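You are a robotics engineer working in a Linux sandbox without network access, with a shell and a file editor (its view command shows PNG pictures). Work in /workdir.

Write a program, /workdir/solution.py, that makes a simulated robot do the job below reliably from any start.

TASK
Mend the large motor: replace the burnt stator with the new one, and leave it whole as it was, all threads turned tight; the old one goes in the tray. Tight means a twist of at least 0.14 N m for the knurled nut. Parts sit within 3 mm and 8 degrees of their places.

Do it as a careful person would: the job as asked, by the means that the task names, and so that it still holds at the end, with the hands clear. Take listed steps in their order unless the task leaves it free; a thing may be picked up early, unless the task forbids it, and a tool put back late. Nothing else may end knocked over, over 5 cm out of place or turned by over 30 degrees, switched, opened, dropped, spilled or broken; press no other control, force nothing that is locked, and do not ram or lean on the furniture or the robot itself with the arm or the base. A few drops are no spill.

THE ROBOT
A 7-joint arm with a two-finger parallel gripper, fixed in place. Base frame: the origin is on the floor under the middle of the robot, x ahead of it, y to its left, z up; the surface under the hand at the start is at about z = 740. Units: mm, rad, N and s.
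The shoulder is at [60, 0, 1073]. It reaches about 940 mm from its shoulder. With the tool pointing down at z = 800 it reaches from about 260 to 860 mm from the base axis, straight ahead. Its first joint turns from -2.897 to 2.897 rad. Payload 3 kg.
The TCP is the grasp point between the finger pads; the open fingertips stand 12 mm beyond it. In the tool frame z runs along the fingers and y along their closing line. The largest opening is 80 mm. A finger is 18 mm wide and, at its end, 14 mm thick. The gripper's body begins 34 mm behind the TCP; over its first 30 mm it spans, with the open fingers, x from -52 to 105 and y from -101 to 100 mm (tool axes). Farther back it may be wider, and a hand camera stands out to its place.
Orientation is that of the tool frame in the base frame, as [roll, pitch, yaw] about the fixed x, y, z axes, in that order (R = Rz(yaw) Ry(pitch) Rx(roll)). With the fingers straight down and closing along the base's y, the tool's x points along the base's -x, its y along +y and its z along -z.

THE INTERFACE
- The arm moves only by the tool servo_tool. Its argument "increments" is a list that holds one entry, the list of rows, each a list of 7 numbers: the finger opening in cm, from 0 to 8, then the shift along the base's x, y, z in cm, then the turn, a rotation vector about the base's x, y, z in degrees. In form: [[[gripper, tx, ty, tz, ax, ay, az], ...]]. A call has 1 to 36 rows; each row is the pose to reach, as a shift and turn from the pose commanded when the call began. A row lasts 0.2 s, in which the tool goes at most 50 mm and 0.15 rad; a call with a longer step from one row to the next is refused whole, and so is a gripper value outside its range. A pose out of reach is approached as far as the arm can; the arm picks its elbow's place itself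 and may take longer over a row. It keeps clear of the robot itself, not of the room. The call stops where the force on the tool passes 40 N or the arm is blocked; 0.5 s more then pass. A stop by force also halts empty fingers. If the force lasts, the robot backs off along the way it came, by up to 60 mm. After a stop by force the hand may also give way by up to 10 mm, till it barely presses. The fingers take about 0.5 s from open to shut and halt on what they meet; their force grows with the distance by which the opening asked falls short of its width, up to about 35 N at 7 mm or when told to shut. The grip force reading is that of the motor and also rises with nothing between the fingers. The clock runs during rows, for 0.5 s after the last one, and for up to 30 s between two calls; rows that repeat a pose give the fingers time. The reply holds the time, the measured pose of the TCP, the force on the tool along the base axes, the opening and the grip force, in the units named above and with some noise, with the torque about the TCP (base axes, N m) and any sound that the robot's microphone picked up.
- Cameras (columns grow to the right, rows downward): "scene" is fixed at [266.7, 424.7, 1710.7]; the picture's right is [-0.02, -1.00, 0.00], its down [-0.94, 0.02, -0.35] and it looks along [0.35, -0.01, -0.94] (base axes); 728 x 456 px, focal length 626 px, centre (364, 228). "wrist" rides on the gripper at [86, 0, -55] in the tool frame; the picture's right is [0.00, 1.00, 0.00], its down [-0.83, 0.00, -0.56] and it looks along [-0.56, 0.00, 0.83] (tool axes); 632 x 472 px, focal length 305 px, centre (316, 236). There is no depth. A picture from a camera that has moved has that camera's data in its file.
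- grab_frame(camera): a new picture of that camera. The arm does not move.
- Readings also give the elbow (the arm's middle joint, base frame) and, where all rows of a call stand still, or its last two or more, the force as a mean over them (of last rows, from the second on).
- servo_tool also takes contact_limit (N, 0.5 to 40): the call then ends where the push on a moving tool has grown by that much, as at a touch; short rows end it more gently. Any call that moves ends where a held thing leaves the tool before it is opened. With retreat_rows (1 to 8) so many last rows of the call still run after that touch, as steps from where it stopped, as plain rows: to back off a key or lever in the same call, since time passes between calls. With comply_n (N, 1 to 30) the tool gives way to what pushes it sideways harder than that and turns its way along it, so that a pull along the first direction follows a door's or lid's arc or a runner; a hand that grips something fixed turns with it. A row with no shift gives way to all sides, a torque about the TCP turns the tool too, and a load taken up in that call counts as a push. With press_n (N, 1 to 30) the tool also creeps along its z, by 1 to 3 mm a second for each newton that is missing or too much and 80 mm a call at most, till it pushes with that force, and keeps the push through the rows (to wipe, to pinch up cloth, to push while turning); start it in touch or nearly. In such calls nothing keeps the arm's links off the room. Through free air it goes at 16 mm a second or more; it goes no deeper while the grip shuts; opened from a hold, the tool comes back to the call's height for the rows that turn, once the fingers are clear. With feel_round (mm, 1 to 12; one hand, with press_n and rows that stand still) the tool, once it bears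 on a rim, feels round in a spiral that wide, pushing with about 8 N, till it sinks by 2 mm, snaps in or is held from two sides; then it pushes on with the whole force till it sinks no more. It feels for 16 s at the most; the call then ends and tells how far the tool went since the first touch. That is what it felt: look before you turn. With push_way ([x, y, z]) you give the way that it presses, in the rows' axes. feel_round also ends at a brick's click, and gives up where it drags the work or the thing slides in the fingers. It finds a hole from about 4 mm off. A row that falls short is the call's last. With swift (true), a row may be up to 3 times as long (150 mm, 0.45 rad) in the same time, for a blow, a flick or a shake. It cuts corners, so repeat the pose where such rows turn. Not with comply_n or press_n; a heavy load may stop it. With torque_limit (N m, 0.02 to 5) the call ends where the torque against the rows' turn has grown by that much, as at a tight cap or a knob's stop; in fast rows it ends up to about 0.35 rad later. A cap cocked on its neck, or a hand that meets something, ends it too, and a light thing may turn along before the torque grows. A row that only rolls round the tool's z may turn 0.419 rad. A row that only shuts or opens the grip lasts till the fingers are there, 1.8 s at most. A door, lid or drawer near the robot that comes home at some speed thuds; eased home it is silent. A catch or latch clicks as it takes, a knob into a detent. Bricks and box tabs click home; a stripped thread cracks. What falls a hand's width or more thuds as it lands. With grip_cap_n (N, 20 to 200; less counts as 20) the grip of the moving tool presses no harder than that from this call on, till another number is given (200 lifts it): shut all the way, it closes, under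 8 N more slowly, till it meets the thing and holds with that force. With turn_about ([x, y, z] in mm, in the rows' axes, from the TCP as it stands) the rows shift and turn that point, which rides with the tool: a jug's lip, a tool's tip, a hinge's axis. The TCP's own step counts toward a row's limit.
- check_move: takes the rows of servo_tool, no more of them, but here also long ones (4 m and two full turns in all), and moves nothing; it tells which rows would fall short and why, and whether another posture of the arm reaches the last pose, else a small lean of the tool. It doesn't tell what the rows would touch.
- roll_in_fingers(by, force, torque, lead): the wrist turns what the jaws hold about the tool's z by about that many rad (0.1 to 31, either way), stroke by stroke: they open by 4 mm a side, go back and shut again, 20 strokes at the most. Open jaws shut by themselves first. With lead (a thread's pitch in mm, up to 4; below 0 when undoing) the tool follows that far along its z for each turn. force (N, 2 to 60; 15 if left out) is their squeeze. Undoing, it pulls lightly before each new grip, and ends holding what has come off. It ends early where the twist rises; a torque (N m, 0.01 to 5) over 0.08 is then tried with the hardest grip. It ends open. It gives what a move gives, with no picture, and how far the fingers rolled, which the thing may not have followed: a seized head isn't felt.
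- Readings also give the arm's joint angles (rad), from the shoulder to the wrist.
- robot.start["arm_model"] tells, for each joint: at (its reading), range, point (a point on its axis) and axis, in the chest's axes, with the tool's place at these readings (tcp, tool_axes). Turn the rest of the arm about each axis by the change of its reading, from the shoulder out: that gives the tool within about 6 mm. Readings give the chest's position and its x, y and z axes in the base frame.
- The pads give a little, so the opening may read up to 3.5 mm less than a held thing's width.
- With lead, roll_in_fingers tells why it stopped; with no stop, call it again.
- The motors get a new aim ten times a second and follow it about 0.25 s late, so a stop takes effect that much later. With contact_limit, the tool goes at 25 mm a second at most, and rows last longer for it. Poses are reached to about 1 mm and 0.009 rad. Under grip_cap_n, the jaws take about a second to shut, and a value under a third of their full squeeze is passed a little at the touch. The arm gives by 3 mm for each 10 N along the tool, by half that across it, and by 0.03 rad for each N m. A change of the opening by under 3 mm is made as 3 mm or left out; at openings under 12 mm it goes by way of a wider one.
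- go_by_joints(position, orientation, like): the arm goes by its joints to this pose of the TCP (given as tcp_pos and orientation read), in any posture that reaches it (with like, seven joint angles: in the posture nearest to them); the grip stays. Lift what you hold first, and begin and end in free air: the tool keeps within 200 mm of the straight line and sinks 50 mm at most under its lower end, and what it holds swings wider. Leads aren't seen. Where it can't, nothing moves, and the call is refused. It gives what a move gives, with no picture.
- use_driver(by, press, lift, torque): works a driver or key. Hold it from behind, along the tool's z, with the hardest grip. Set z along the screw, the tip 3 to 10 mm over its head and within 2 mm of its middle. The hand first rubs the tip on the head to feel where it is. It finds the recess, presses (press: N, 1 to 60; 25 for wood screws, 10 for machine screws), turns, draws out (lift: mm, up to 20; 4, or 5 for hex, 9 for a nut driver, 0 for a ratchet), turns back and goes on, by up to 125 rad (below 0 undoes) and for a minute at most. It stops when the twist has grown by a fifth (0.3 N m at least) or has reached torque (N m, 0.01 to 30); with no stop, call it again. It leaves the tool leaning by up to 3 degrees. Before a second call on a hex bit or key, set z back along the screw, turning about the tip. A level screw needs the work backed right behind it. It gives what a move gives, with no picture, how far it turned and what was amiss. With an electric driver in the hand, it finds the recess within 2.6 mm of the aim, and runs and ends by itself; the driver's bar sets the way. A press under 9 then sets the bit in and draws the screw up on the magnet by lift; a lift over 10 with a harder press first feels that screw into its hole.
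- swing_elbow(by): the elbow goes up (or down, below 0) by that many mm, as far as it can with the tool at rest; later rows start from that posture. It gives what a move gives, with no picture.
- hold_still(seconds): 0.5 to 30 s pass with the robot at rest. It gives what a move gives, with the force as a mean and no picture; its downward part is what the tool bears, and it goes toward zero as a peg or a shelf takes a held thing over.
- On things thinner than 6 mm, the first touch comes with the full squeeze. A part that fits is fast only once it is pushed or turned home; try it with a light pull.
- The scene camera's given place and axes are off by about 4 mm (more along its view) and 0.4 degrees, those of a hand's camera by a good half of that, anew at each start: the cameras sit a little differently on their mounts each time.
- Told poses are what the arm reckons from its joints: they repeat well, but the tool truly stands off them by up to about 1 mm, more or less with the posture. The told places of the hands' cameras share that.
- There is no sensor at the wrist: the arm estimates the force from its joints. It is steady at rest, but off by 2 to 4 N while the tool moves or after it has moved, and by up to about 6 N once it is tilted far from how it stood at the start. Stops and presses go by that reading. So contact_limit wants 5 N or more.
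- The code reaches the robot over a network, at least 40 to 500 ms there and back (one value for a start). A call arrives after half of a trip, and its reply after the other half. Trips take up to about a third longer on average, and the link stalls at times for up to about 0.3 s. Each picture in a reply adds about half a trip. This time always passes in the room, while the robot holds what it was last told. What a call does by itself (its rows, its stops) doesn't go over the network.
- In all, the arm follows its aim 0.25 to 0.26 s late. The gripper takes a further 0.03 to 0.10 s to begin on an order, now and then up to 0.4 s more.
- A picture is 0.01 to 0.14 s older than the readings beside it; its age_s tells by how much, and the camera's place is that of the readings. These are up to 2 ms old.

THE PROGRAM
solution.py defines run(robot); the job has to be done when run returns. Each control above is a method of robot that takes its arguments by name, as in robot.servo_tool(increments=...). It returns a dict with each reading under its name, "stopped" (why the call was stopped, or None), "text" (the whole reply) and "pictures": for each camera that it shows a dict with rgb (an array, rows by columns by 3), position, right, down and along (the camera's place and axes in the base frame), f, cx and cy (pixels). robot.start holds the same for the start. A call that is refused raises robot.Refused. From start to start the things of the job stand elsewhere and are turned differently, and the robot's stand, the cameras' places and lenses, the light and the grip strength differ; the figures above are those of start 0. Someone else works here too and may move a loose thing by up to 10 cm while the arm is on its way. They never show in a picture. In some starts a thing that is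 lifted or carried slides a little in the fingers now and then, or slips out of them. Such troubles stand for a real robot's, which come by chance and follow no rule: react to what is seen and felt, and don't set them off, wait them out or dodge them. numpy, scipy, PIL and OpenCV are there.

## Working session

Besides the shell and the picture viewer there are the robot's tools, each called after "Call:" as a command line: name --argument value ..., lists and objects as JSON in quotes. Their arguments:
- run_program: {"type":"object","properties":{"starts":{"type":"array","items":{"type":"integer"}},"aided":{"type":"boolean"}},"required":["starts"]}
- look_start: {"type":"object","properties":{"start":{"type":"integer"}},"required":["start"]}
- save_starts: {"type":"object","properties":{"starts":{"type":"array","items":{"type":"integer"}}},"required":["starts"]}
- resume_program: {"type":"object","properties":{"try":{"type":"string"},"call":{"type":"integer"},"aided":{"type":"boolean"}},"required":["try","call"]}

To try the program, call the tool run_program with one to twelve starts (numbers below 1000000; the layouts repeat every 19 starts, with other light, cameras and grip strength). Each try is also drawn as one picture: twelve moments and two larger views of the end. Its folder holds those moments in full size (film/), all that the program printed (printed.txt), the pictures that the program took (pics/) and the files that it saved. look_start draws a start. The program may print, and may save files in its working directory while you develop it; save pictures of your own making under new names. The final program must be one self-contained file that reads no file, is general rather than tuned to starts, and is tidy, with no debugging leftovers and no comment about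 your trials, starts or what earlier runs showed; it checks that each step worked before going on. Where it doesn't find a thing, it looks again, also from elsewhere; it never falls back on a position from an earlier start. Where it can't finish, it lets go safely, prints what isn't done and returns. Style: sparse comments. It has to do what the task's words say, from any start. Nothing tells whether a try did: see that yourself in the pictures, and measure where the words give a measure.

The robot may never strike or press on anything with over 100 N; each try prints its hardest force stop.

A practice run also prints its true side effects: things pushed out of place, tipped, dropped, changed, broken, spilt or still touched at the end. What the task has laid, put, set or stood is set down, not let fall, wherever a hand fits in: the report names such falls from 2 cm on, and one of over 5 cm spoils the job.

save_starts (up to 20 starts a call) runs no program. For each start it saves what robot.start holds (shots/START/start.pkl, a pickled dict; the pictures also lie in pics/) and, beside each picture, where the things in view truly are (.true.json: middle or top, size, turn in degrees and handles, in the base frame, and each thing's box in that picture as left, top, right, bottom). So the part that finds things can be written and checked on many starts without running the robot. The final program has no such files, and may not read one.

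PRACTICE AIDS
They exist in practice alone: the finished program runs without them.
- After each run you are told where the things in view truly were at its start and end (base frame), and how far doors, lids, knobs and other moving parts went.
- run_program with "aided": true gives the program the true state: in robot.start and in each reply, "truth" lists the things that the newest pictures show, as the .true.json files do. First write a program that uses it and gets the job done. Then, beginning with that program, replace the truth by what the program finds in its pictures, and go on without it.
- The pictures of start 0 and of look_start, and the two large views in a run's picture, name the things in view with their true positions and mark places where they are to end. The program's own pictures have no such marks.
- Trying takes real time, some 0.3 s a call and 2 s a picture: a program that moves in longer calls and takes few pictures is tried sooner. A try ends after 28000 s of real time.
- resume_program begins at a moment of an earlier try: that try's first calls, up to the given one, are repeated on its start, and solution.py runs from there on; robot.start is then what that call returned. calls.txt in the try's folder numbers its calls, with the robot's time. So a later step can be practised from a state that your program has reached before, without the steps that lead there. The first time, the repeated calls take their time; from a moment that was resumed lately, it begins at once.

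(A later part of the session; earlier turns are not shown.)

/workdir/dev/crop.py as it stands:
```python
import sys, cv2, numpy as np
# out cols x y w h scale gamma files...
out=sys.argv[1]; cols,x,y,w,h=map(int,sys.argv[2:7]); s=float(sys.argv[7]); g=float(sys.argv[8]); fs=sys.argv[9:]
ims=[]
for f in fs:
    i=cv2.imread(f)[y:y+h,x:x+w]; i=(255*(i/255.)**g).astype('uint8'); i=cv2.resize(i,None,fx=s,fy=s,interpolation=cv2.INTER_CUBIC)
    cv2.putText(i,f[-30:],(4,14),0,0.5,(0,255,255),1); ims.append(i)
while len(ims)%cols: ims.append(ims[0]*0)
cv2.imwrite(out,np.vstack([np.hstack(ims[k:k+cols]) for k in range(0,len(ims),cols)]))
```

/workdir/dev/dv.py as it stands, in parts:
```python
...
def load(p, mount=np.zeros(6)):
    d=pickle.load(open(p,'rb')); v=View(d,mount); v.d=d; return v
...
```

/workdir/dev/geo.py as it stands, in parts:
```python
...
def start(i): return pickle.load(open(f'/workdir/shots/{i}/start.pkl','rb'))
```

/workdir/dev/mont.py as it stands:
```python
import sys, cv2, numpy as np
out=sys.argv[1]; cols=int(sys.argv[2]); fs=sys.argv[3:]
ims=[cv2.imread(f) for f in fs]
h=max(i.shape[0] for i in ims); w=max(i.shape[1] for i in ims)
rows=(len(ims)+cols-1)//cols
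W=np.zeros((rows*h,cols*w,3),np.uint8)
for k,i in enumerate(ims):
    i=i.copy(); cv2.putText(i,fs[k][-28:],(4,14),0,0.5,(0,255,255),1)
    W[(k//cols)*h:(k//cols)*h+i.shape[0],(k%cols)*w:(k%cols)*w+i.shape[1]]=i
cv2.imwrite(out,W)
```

View /tmp/a.png

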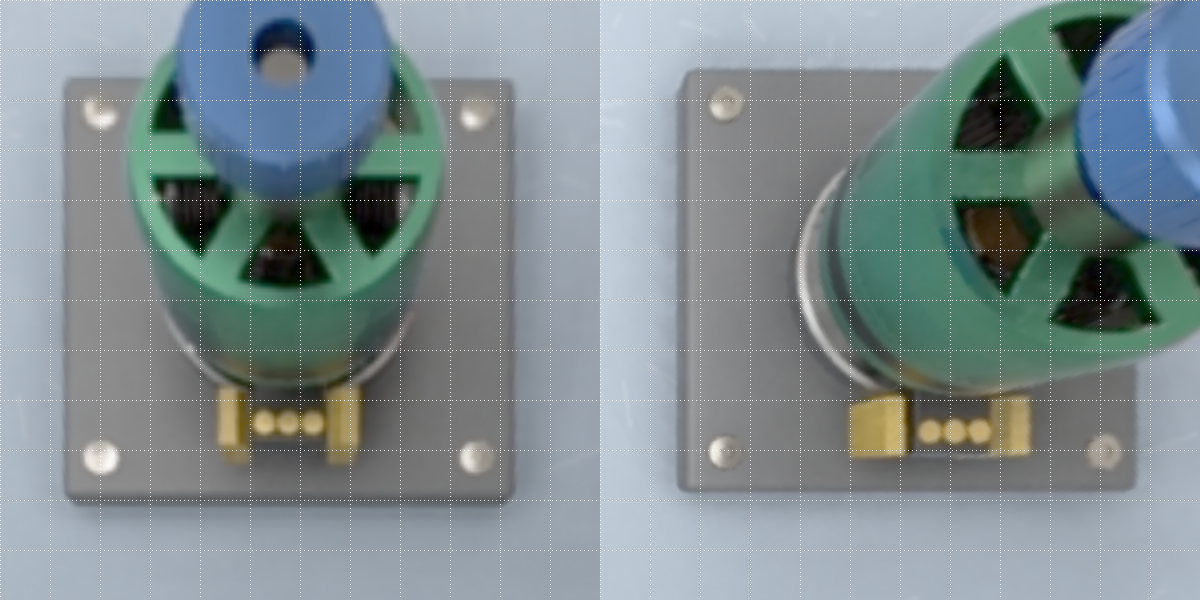

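```bash
cd /workdir; ls; ls dev runs; cat dev/vis.py; cat dev/dv.py
```

```text
dev
pics
runs
shots
solution.py
start0
dev:
crop.py
dv.py
geo.py
lib0.py
mont.py
vis.py

runs:
002_start0
003_start0
004_start0
005_start0
006_start0
007_start0
008_start0
009_start0
010_start0
011_start0
012_start1
012_start13
012_start16
012_start4
012_start5
012_start6
012_start9
import cv2
import numpy as np
from scipy.optimize import least_squares
from scipy.spatial.transform import Rotation

UP = np.array([0., 0., 1.])


def turn(vector):
    return Rotation.from_rotvec(vector).as_matrix()


def about_z(angle):
    return turn(UP * angle)


def unit(v):
    return v / np.linalg.norm(v, axis=-1, keepdims=True)


class View:
    """A picture with its camera; `mount` corrects the told place (turn and shift in camera axes)."""

    def __init__(self, picture, mount=np.zeros(6)):
        self.rgb = np.asarray(picture['rgb'], np.float32)
        self.soft = cv2.GaussianBlur(np.sqrt(self.rgb * 255), (0, 0), 0.6)
        self.told = np.array(picture['position'], float)
        self.told_axes = np.array([picture[k] for k in ('right', 'down', 'along')], float)
        self.f, self.mid = picture['f'], np.array([picture['cx'], picture['cy']]) - 0.5
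        self.correct(mount)

    def correct(self, mount):
        self.axes = turn(mount[:3]) @ self.told_axes
        self.eye = self.told + mount[3:] @ self.told_axes

    def project(self, points):
        d = (points - self.eye) @ self.axes.T
        return self.mid + self.f * d[..., :2] / np.maximum(d[..., 2:], 1.)

    def onto(self, pixels, z):
        xy = (np.asarray(pixels, float) - self.mid) / self.f
        ray = xy @ self.axes[:2] + self.axes[2]
        return self.eye + ray * (z - self.eye[2]) / ray[..., 2:]

    def sample(self, pixels, image=None):
        flat = np.asarray(pixels, np.float32).reshape(-1, pixels.shape[-2], 2)
        out = cv2.remap(self.soft if image is None else image, flat, None, cv2.INTER_LINEAR,
                        borderMode=cv2.BORDER_REPLICATE)
        return out.reshape(*pixels.shape[:-1], -1)


ANY, LIGHT, RED, YELLOW = np.zeros(3), np.ones(3) / 3 ** .5, np.array([.82, -.41, -.41]), np.array([.5, .3, -.8])


def ring(x, y, z, radius, sign, count=36):
    """Edge points of a level circle: place, tangent, outward normal and colour change outwards."""
    a = np.arange(count) * 2 * np.pi / count
    out = np.stack([np.cos(a), np.sin(a), 0 * a], 1)
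    return np.hstack([[x, y, z] + radius * out, np.cross(UP, out), out, np.tile(sign, (count, 1))])


def line(a, b, out, sign, count=10):
    a, b = np.array(a, float), np.array(b, float)
    points = a + np.linspace(0, 1, count)[:, None] * (b - a)
    return np.hstack([points, np.tile(np.r_[unit(b - a), out, sign], (count, 1))])


def placed(edges, origin, axes):
    return np.hstack([origin + edges[:, :3] @ axes.T, edges[:, 3:6] @ axes.T, edges[:, 6:9] @ axes.T, edges[:, 9:]])


def edge_profiles(view, edges, offsets):
    """Strength of the expected colour change across each edge, at these pixel offsets."""
    at = view.project(edges[:, :3])
    along = unit(view.project(edges[:, :3] + .1 * edges[:, 3:6]) - at + 1e-9)
    across = along[:, ::-1] * [1, -1]
    across *= np.sign(np.sum(across * (view.project(edges[:, :3] + .1 * edges[:, 6:9]) - at), 1))[:, None]
    grid = at[:, None] + offsets[None, :, None] * across[:, None]
    step = sum(view.sample(grid + .75 * across[:, None] + k * along[:, None])
               - view.sample(grid - .75 * across[:, None] + k * along[:, None]) for k in (-.7, .7)) / 2
    sign = edges[:, None, 9:]
    strength = np.where(sign.any(2), np.sum(step * sign, 2), np.linalg.norm(step, axis=2))
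    inside = np.all((at > 2) & (at < np.array(view.rgb.shape[1::-1]) - 3), 1)
    return at, across, np.maximum(strength, 0) * inside[:, None]


def match_edges(view, edges, reach):
    offsets = np.arange(-reach, reach + .01, .25)
    at, across, strength = edge_profiles(view, edges, offsets)
    best = np.argmax(strength * np.exp(-.5 * (offsets / reach) ** 2), 1)
    peak = strength[np.arange(len(best)), best]
    weight = np.clip((peak - 5) / 15, 0, 1) * (best > 0) * (best < len(offsets) - 1)
    return at + offsets[best, None] * across, across, weight


def fit(views, shape, guess, spread, reaches=(4, 2.5, 1.5)):
    """Adjust parameters till the edges of shape(parameters, view) lie on the pictures' edges.
    Returns them and the share of edge points that agree."""
    guess = x = np.array(guess, float)
    for reach in reaches:
        found = [match_edges(v, shape(x, v), reach) for v in views]

        def misses(p):
            return [np.sum((v.project(shape(p, v)[:, :3]) - q) * n, 1) for v, (q, n, _) in zip(views, found)]

        for _ in range(2):
            weight = np.concatenate([f[2] for f in found]) / (1 + (np.concatenate(misses(x)) / (.35 * reach)) ** 2)
            cost = lambda p: np.r_[np.concatenate(misses(p)) * np.sqrt(weight), (p - guess) / spread]
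            r = cost(x)
            J = np.stack([(cost(x + d) - r) * 1e3 for d in np.diag(np.asarray(spread, float)) * 1e-3], 1)
            x = x - np.linalg.lstsq(J, r, rcond=None)[0] * spread
    good = (np.abs(np.concatenate(misses(x))) < .8) & (np.concatenate([f[2] for f in found]) > .2)
    return x, good.mean()
import sys, pickle; sys.path.insert(0,'/workdir/dev')
from vis import *
def load(p, mount=np.zeros(6)):
    d=pickle.load(open(p,'rb')); v=View(d,mount); v.d=d; return v
def tr(v,name):
    for x in v.d['truth']:
        if x['name']==name: return x
def draw(v,edges,pad=12,s=4,box=None):
    p=v.project(edges[:,:3]); lo=np.maximum(p.min(0)-pad,0).astype(int); hi=(p.max(0)+pad).astype(int)
    if box: c=(lo+hi)//2; lo=np.maximum(c-box//2,0); hi=lo+box
    im=np.zeros((hi[1]-lo[1],hi[0]-lo[0],3),'uint8'); c=(255*(v.rgb/255)**.75).astype('uint8')[lo[1]:hi[1],lo[0]:hi[0],::-1]; im[:c.shape[0],:c.shape[1]]=c
    im=cv2.resize(im,None,fx=s,fy=s,interpolation=cv2.INTER_CUBIC)
    for q in (p-lo+.5)*s-.5: cv2.circle(im,tuple(np.round(q*8).astype(int)),8,(255,0,255),-1,cv2.LINE_AA,3)
    return im
def grid(ims,cols,out='/tmp/a.png'):
    h=max(i.shape[0] for i in ims); w=max(i.shape[1] for i in ims); W=np.zeros((h*((len(ims)+cols-1)//cols),w*cols,3),'uint8')
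    for k,i in enumerate(ims): W[(k//cols)*h:(k//cols)*h+i.shape[0],(k%cols)*w:(k%cols)*w+i.shape[1]]=i
    cv2.imwrite(out,W)
```

```bash
cd /workdir; cat dev/lib0.py; cat dev/geo.py; cat solution.py | tail -80
```

```text
import numpy as np, cv2, pickle, time
from scipy.spatial.transform import Rotation as Rot

def Rz(a): return Rot.from_euler('z', a).as_matrix()
DOWN = np.diag([-1., 1., -1.])
def down(yaw): return Rz(yaw) @ DOWN

class Arm:
    def __init__(s, robot):
        s.r = robot; s.last = robot.start; s.grip = 80.0
        s.sync(); s.n = 0
    def pos(s): return np.array(s.last['tcp_pos'], float)
    def rot(s): return Rot.from_euler('xyz', s.last['orientation']).as_matrix()
    def sync(s): s.p, s.R = s.pos(), s.rot()
    def rows(s, p, R, grip, step=40., astep=0.13):
        d = np.asarray(p, float) - s.p
        rv = Rot.from_matrix(R @ s.R.T).as_rotvec()
        n = max(1, int(np.ceil(np.linalg.norm(d) / step)), int(np.ceil(np.linalg.norm(rv) / astep)))
        return [[grip / 10, *(d * k / n / 10), *np.degrees(rv * k / n)] for k in range(1, n + 1)]
    def go(s, p=None, R=None, grip=None, step=40., hold=1, verbose=False, **kw):
        p = s.p if p is None else np.asarray(p, float); R = s.R if R is None else R
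        if grip is not None: s.grip = grip
        rows = s.rows(p, R, s.grip, step)
        rows += [rows[-1]] * hold
        assert len(rows) <= 36
        s.last = s.r.servo_tool(increments=[[[float(x) for x in r] for r in rows]], **kw)
        if s.last['stopped']: s.sync()
        else: s.p, s.R = p, R
        if verbose: print(s.last['text'])
        else: log(s.last, p)
        return s.last
    def snap(s, name, cam='wrist'):
        o = s.r.grab_frame(camera=cam)
        d = dict(o['pictures'][cam]); d['tcp'] = s.pos(); d['R'] = s.rot(); d['truth'] = o.get('truth'); d['w'] = s.last['grip_width']
        pickle.dump(d, open(f'{name}.pkl', 'wb'))
        cv2.imwrite(f'{name}.png', d['rgb'][..., ::-1])
        return o
def thing(o, name):
    t = o['truth']
    if isinstance(t, dict): t = t['things']
    for x in t:
        if x['name'] == name: return x
def show(o, names=('knurled nut', 'ball bearing', 'motor bell', 'spacer sleeve', 'burnt stator', 'new stator')):
    for n in names:
        x = thing(o, n)
        if x: print('   ', n, x['centre'], x['yaw'], x['tilt'], x['foot_top_z'])
def brief(o):
    print(' | '.join(l for l in o['text'].split('\n') if not l.startswith(('chest', 'elbow'))), '| stopped', o['stopped'])
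def path(a, pts, **kw):
    """pts: (p, yaw, grip) absolute, one row each"""
    rows = []
    for p, R, g in pts:
        rows.append([g / 10, *((np.asarray(p) - a.p) / 10), *np.degrees(Rot.from_matrix(R @ a.R.T).as_rotvec())])
    a.last = a.r.servo_tool(increments=[[[float(x) for x in r] for r in rows]], **kw)
    a.grip = pts[-1][2]
    if a.last['stopped']: a.sync()
    else: a.p, a.R = np.asarray(pts[-1][0], float), pts[-1][1]
    o = a.last
    log(o, a.p)
    return o

KNOWN = {'stopped', 'text', 'clock', 'tcp_pos', 'orientation', 'ft_force', 'mean force', 'torque', 'grip_width', 'grasp_force', 'joint angles', 'elbow', 'chest position', 'chest axes', 'truth', 'pictures', "joints allow a turn about the tool's z of", 'stops so far'}
def log(o, p):
    print(o['clock'], o['tcp_pos'], 'F', o['ft_force'], 'Tz', o['torque'][2], 'w', o['grip_width'], (o['stopped'] or '')[:60], {k: v for k, v in o.items() if k not in KNOWN and not k.startswith('stopped')} or '')
import numpy as np, cv2, pickle, json
def Rz(a): c,s=np.cos(a),np.sin(a); return np.array([[c,-s,0],[s,c,0],[0,0,1.]])
def proj(c,P):
    d=np.asarray(P,float)-c['position']; z=d@c['along']
    return np.stack([c['cx']+c['f']*(d@c['right'])/z, c['cy']+c['f']*(d@c['down'])/z],-1)
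def back(c,px,z):
    px=np.asarray(px,float)
    d=np.asarray(c['along'])+((px[...,0:1]-c['cx'])*c['right']+(px[...,1:2]-c['cy'])*c['down'])/c['f']
    return c['position']+d*((z-c['position'][2])/d[...,2:3])
def rect(c,M,psi,z,u0,u1,v0,v1,s):
    U,V=np.meshgrid(np.arange(u0,u1,1/s),np.arange(v1,v0,-1/s))
    P=np.stack([U,V,0*U],-1)@Rz(psi).T+[M[0],M[1],z]
    p=proj(c,P).astype(np.float32)
    return cv2.remap(c['rgb'],p[...,0],p[...,1],cv2.INTER_CUBIC)
def truth(i):
    t=json.load(open(f'/workdir/shots/{i}/pics/000_scene.true.json'))['things']+json.load(open(f'/workdir/shots/{i}/pics/000_wrist.true.json'))['things']
    return {x['name']:x for x in t}
def start(i): return pickle.load(open(f'/workdir/shots/{i}/start.pkl','rb'))
        d = np.asarray(p, float) - s.p
        rv = Rot.from_matrix(R @ s.R.T).as_rotvec()
        n = max(1, int(np.ceil(np.linalg.norm(d) / step)), int(np.ceil(np.linalg.norm(rv) / astep)))
        return [[grip / 10, *(d * k / n / 10), *np.degrees(rv * k / n)] for k in range(1, n + 1)]
    def go(s, p=None, R=None, grip=None, step=40., hold=1, verbose=False, **kw):
        p = s.p if p is None else np.asarray(p, float); R = s.R if R is None else R
        if grip is not None: s.grip = grip
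        rows = s.rows(p, R, s.grip, step)
        rows += [rows[-1]] * hold
        assert len(rows) <= 36
        s.last = s.r.servo_tool(increments=[[[float(x) for x in r] for r in rows]], **kw)
        if s.last['stopped']: s.sync()
        else: s.p, s.R = p, R
        if verbose: print(s.last['text'])
        else: log(s.last, p)
        return s.last
    def snap(s, name, cam='wrist'):
        o = s.r.grab_frame(camera=cam)
        d = dict(o['pictures'][cam]); d['tcp'] = s.pos(); d['R'] = s.rot(); d['truth'] = o.get('truth'); d['w'] = s.last['grip_width']
        pickle.dump(d, open(f'{name}.pkl', 'wb'))
        cv2.imwrite(f'{name}.png', d['rgb'][..., ::-1])
        return o
def thing(o, name):
    t = o['truth']
    if isinstance(t, dict): t = t['things']
    for x in t:
        if x['name'] == name: return x
def show(o, names=('knurled nut', 'ball bearing', 'motor bell', 'spacer sleeve', 'burnt stator', 'new stator')):
    for n in names:
        x = thing(o, n)
        if x: print('   ', n, x['centre'], x['yaw'], x['tilt'], x['foot_top_z'])
def brief(o):
    print(' | '.join(l for l in o['text'].split('\n') if not l.startswith(('chest', 'elbow'))), '| stopped', o['stopped'])
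def path(a, pts, **kw):
    """pts: (p, yaw, grip) absolute, one row each"""
    rows = []
    for p, R, g in pts:
        rows.append([g / 10, *((np.asarray(p) - a.p) / 10), *np.degrees(Rot.from_matrix(R @ a.R.T).as_rotvec())])
    a.last = a.r.servo_tool(increments=[[[float(x) for x in r] for r in rows]], **kw)
    a.grip = pts[-1][2]
    if a.last['stopped']: a.sync()
    else: a.p, a.R = np.asarray(pts[-1][0], float), pts[-1][1]
    o = a.last
    log(o, a.p)
    return o

KNOWN = {'stopped', 'text', 'clock', 'tcp_pos', 'orientation', 'ft_force', 'mean force', 'torque', 'grip_width', 'grasp_force', 'joint angles', 'elbow', 'chest position', 'chest axes', 'truth', 'pictures', "joints allow a turn about the tool's z of", 'stops so far'}
def log(o, p):
    print(o['clock'], o['tcp_pos'], 'F', o['ft_force'], 'Tz', o['torque'][2], 'w', o['grip_width'], (o['stopped'] or '')[:60], {k: v for k, v in o.items() if k not in KNOWN and not k.startswith('stopped')} or '')

def run(robot):
    a = Arm(robot)
    nut = thing(robot.start, 'knurled nut'); M = np.array(nut['centre']); M[2] = 0; psi = np.radians(nut['yaw'])
    y0 = psi + np.pi / 2
    W = lambda u, v, z: M + Rz(psi) @ [u, v, z]
    L = lambda p: Rz(-psi) @ (np.array(p) - M)
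    seen = {}
    def snap(n):
        o = a.snap(n)
        for k in ('new stator', 'scrap'):
            t = thing(o, k)
            if t:
                c = t.get('centre', t.get('top'))
                if k in seen and seen[k] != c: print('@MOVED', k, n, L(seen[k]).round(), L(c).round())
                seen[k] = c
        print('@', n, 'elbow', L(a.last['elbow']).round(), a.last['joint angles'], a.last['stopped'])
    for k in ('new stator', 'scrap'):
        t = thing(robot.start, k); seen[k] = t.get('centre', t.get('top'))
    a.go(W(-20, -130, 1000)); a.go(R=down(y0)); snap('over')
    a.go(W(0, 0, 910)); snap('c0')
    a.go(W(0, 0, 845), down(y0 - 1.1)); snap('c1')
    a.go(W(0, 0, 845), down(y0 + 1.1)); snap('c2')
    a.go(W(0, 0, 865), down(y0)); snap('c3')
    s = L(seen['new stator'])
    a.go(W(s[0], s[1] - 25, 865)); snap('s0')
    a.go(W(s[0] - 20, s[1] - 45, 850), down(y0 - 0.5)); snap('s1')
    a.go(W(s[0] + 20, s[1] - 45, 850), down(y0 + 0.5)); snap('s2')
    s = L(seen['scrap'])
    a.go(W(s[0] - 40, s[1], 880), down(y0 - np.pi / 2)); snap('t0')
    a.go(W(0, -130, 900), down(y0)); a.snap('sc', 'scene')
```

View /workdir/start0/pics/000_scene.png

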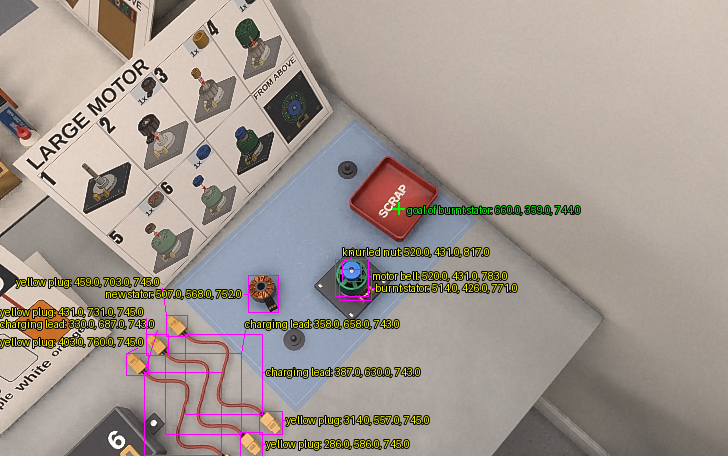

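```bash
cd /workdir; python3 dev/mont.py /tmp/a.png 3 runs/012_start1/{over,c0,c1,c2,c3,s0,s1,s2,t0}.png; python3 -c "
import pickle
d=pickle.load(open('shots/0/start.pkl','rb'))
print(d.keys()); print(d['arm_model']); print(d['text'])
"
```

```text
dict_keys(['stopped', 'text', 'clock', 'tcp_pos', 'orientation', 'ft_force', 'torque', 'grip_width', 'grasp_force', 'joint angles', 'elbow', 'chest position', 'chest axes', 'pictures', 'arm_model'])
{'at': [1.38754, 0.0452, 0.00942, 2.17206, -0.00035, 0.92415, 1.39696], 'range': [[-2.86234, 2.86234], [-1.72788, 1.72788], [-2.86234, 2.86234], [0.10472, 3.03687], [-2.86234, 2.86234], [-0.57596, 3.12414], [-3.64774, 2.07694]], 'point': [[60.0, 0.0, 0.0], [60.0, 0.0, 0.0], [62.6, 14.0, 315.7], [76.9, 95.2, 312.0], [138.4, 446.1, 146.5], [138.4, 446.1, 146.5], [153.6, 532.8, 39.5]], 'axis': [[0.0, 0.0, 1.0], [-0.9833, 0.1822, 0.0], [0.0082, 0.0444, 0.999], [-0.9849, 0.173, 0.0004], [0.1378, 0.7863, -0.6023], [-0.985, 0.1728, 0.0002], [-0.0001, 0.0003, -1.0]], 'slides': [False, False, False, False, False, False, False], 'tcp': [153.6, 532.8, -60.5], 'tool_axes': [[-1.0, -0.0002, 0.0001], [-0.0002, 1.0, 0.0003], [-0.0001, 0.0003, -1.0]]}
clock: 0.0
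tcp_pos: [153.6, 533.0, 1012.6]
orientation: [-3.141, 0.0, -3.141]
ft_force: [0.0, 0.0, 0.0]
torque: [0.0, 0.0, 0.0]
grip_width: 79.9
grasp_force: 0.1
joint angles: [1.388, 0.045, 0.009, 2.171, 0.0, 0.925, 1.396]
elbow: [76.8, 95.1, 1385.2]
chest position: [-0.0, -0.1, 1073.1]
chest axes: [[1.0, 0.0002, 0.0], [-0.0002, 1.0, 0.0], [0.0, 0.0, 1.0]]
```

View /tmp/a.png

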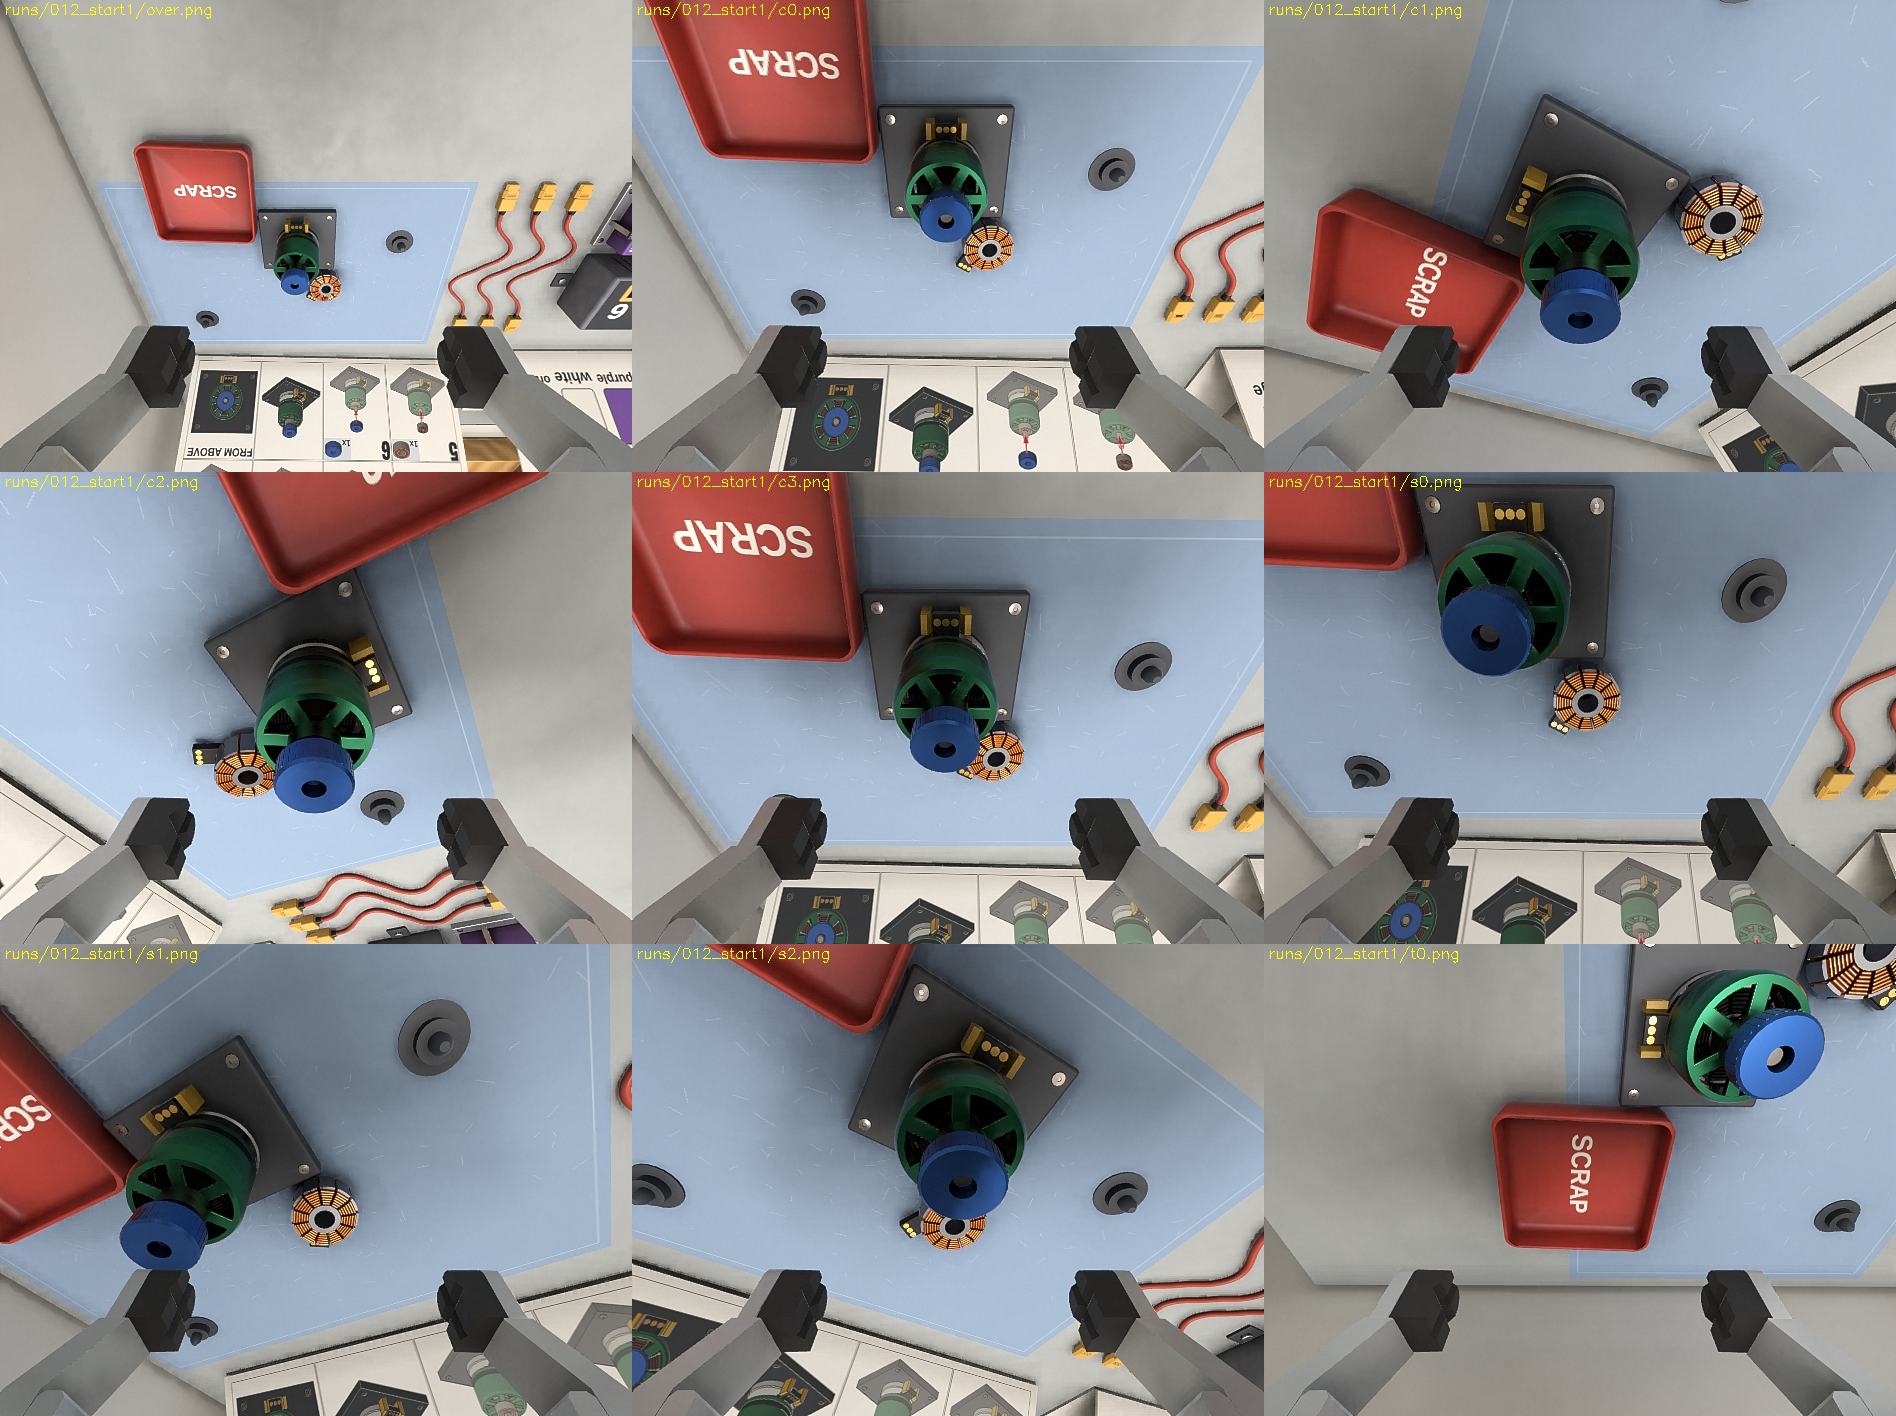

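```bash
cd /workdir; ls runs/005_start0/*.png runs/004_start0/*.png runs/006_start0/*.png runs/007_start0/*.png; cd runs/005_start0; python3 ../../dev/crop.py /tmp/a.png 4 196 160 240 240 2 0.8 "ball bearing_0.png" "ball bearing_1.png" "ball bearing_p.png" "knurled nut_p.png" "motor bell_0.png" "motor bell_1.png" "motor bell_p.png" ../004_start0/off.png "spacer sleeve_0.png" "spacer sleeve_1.png" "spacer sleeve_p.png" "burnt stator_0.png"
```

```text
runs/004_start0/film.png
runs/004_start0/off.png
runs/004_start0/off2.png
runs/005_start0/ball bearing_0.png
runs/005_start0/ball bearing_1.png
runs/005_start0/ball bearing_p.png
runs/005_start0/burnt stator_0.png
runs/005_start0/burnt stator_1.png
runs/005_start0/film.png
runs/005_start0/knurled nut_p.png
runs/005_start0/motor bell_0.png
runs/005_start0/motor bell_1.png
runs/005_start0/motor bell_p.png
runs/005_start0/spacer sleeve_0.png
runs/005_start0/spacer sleeve_1.png
runs/005_start0/spacer sleeve_p.png
runs/006_start0/film.png
runs/006_start0/ns0.png
runs/006_start0/ns1.png
runs/006_start0/ns2.png
runs/006_start0/ns3.png
runs/006_start0/ns4.png
runs/006_start0/ns5.png
runs/006_start0/ns6.png
runs/006_start0/ns7.png
runs/006_start0/ns8.png
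runs/006_start0/s0.png
runs/006_start0/s1.png
runs/006_start0/s2.png
runs/006_start0/tray0.png
runs/006_start0/tray1.png
runs/007_start0/ball bearing_0.png
runs/007_start0/ball bearing_1.png
runs/007_start0/ball bearing_2.png
runs/007_start0/ball bearing_3.png
runs/007_start0/film.png
runs/007_start0/knurled nut_0.png
runs/007_start0/knurled nut_1.png
runs/007_start0/knurled nut_2.png
runs/007_start0/motor bell_0.png
runs/007_start0/motor bell_1.png
runs/007_start0/motor bell_2.png
runs/007_start0/motor bell_3.png
runs/007_start0/spacer sleeve_0.png
runs/007_start0/spacer sleeve_1.png
runs/007_start0/spacer sleeve_2.png
runs/007_start0/spacer sleeve_3.png
runs/007_start0/st_in.png
```

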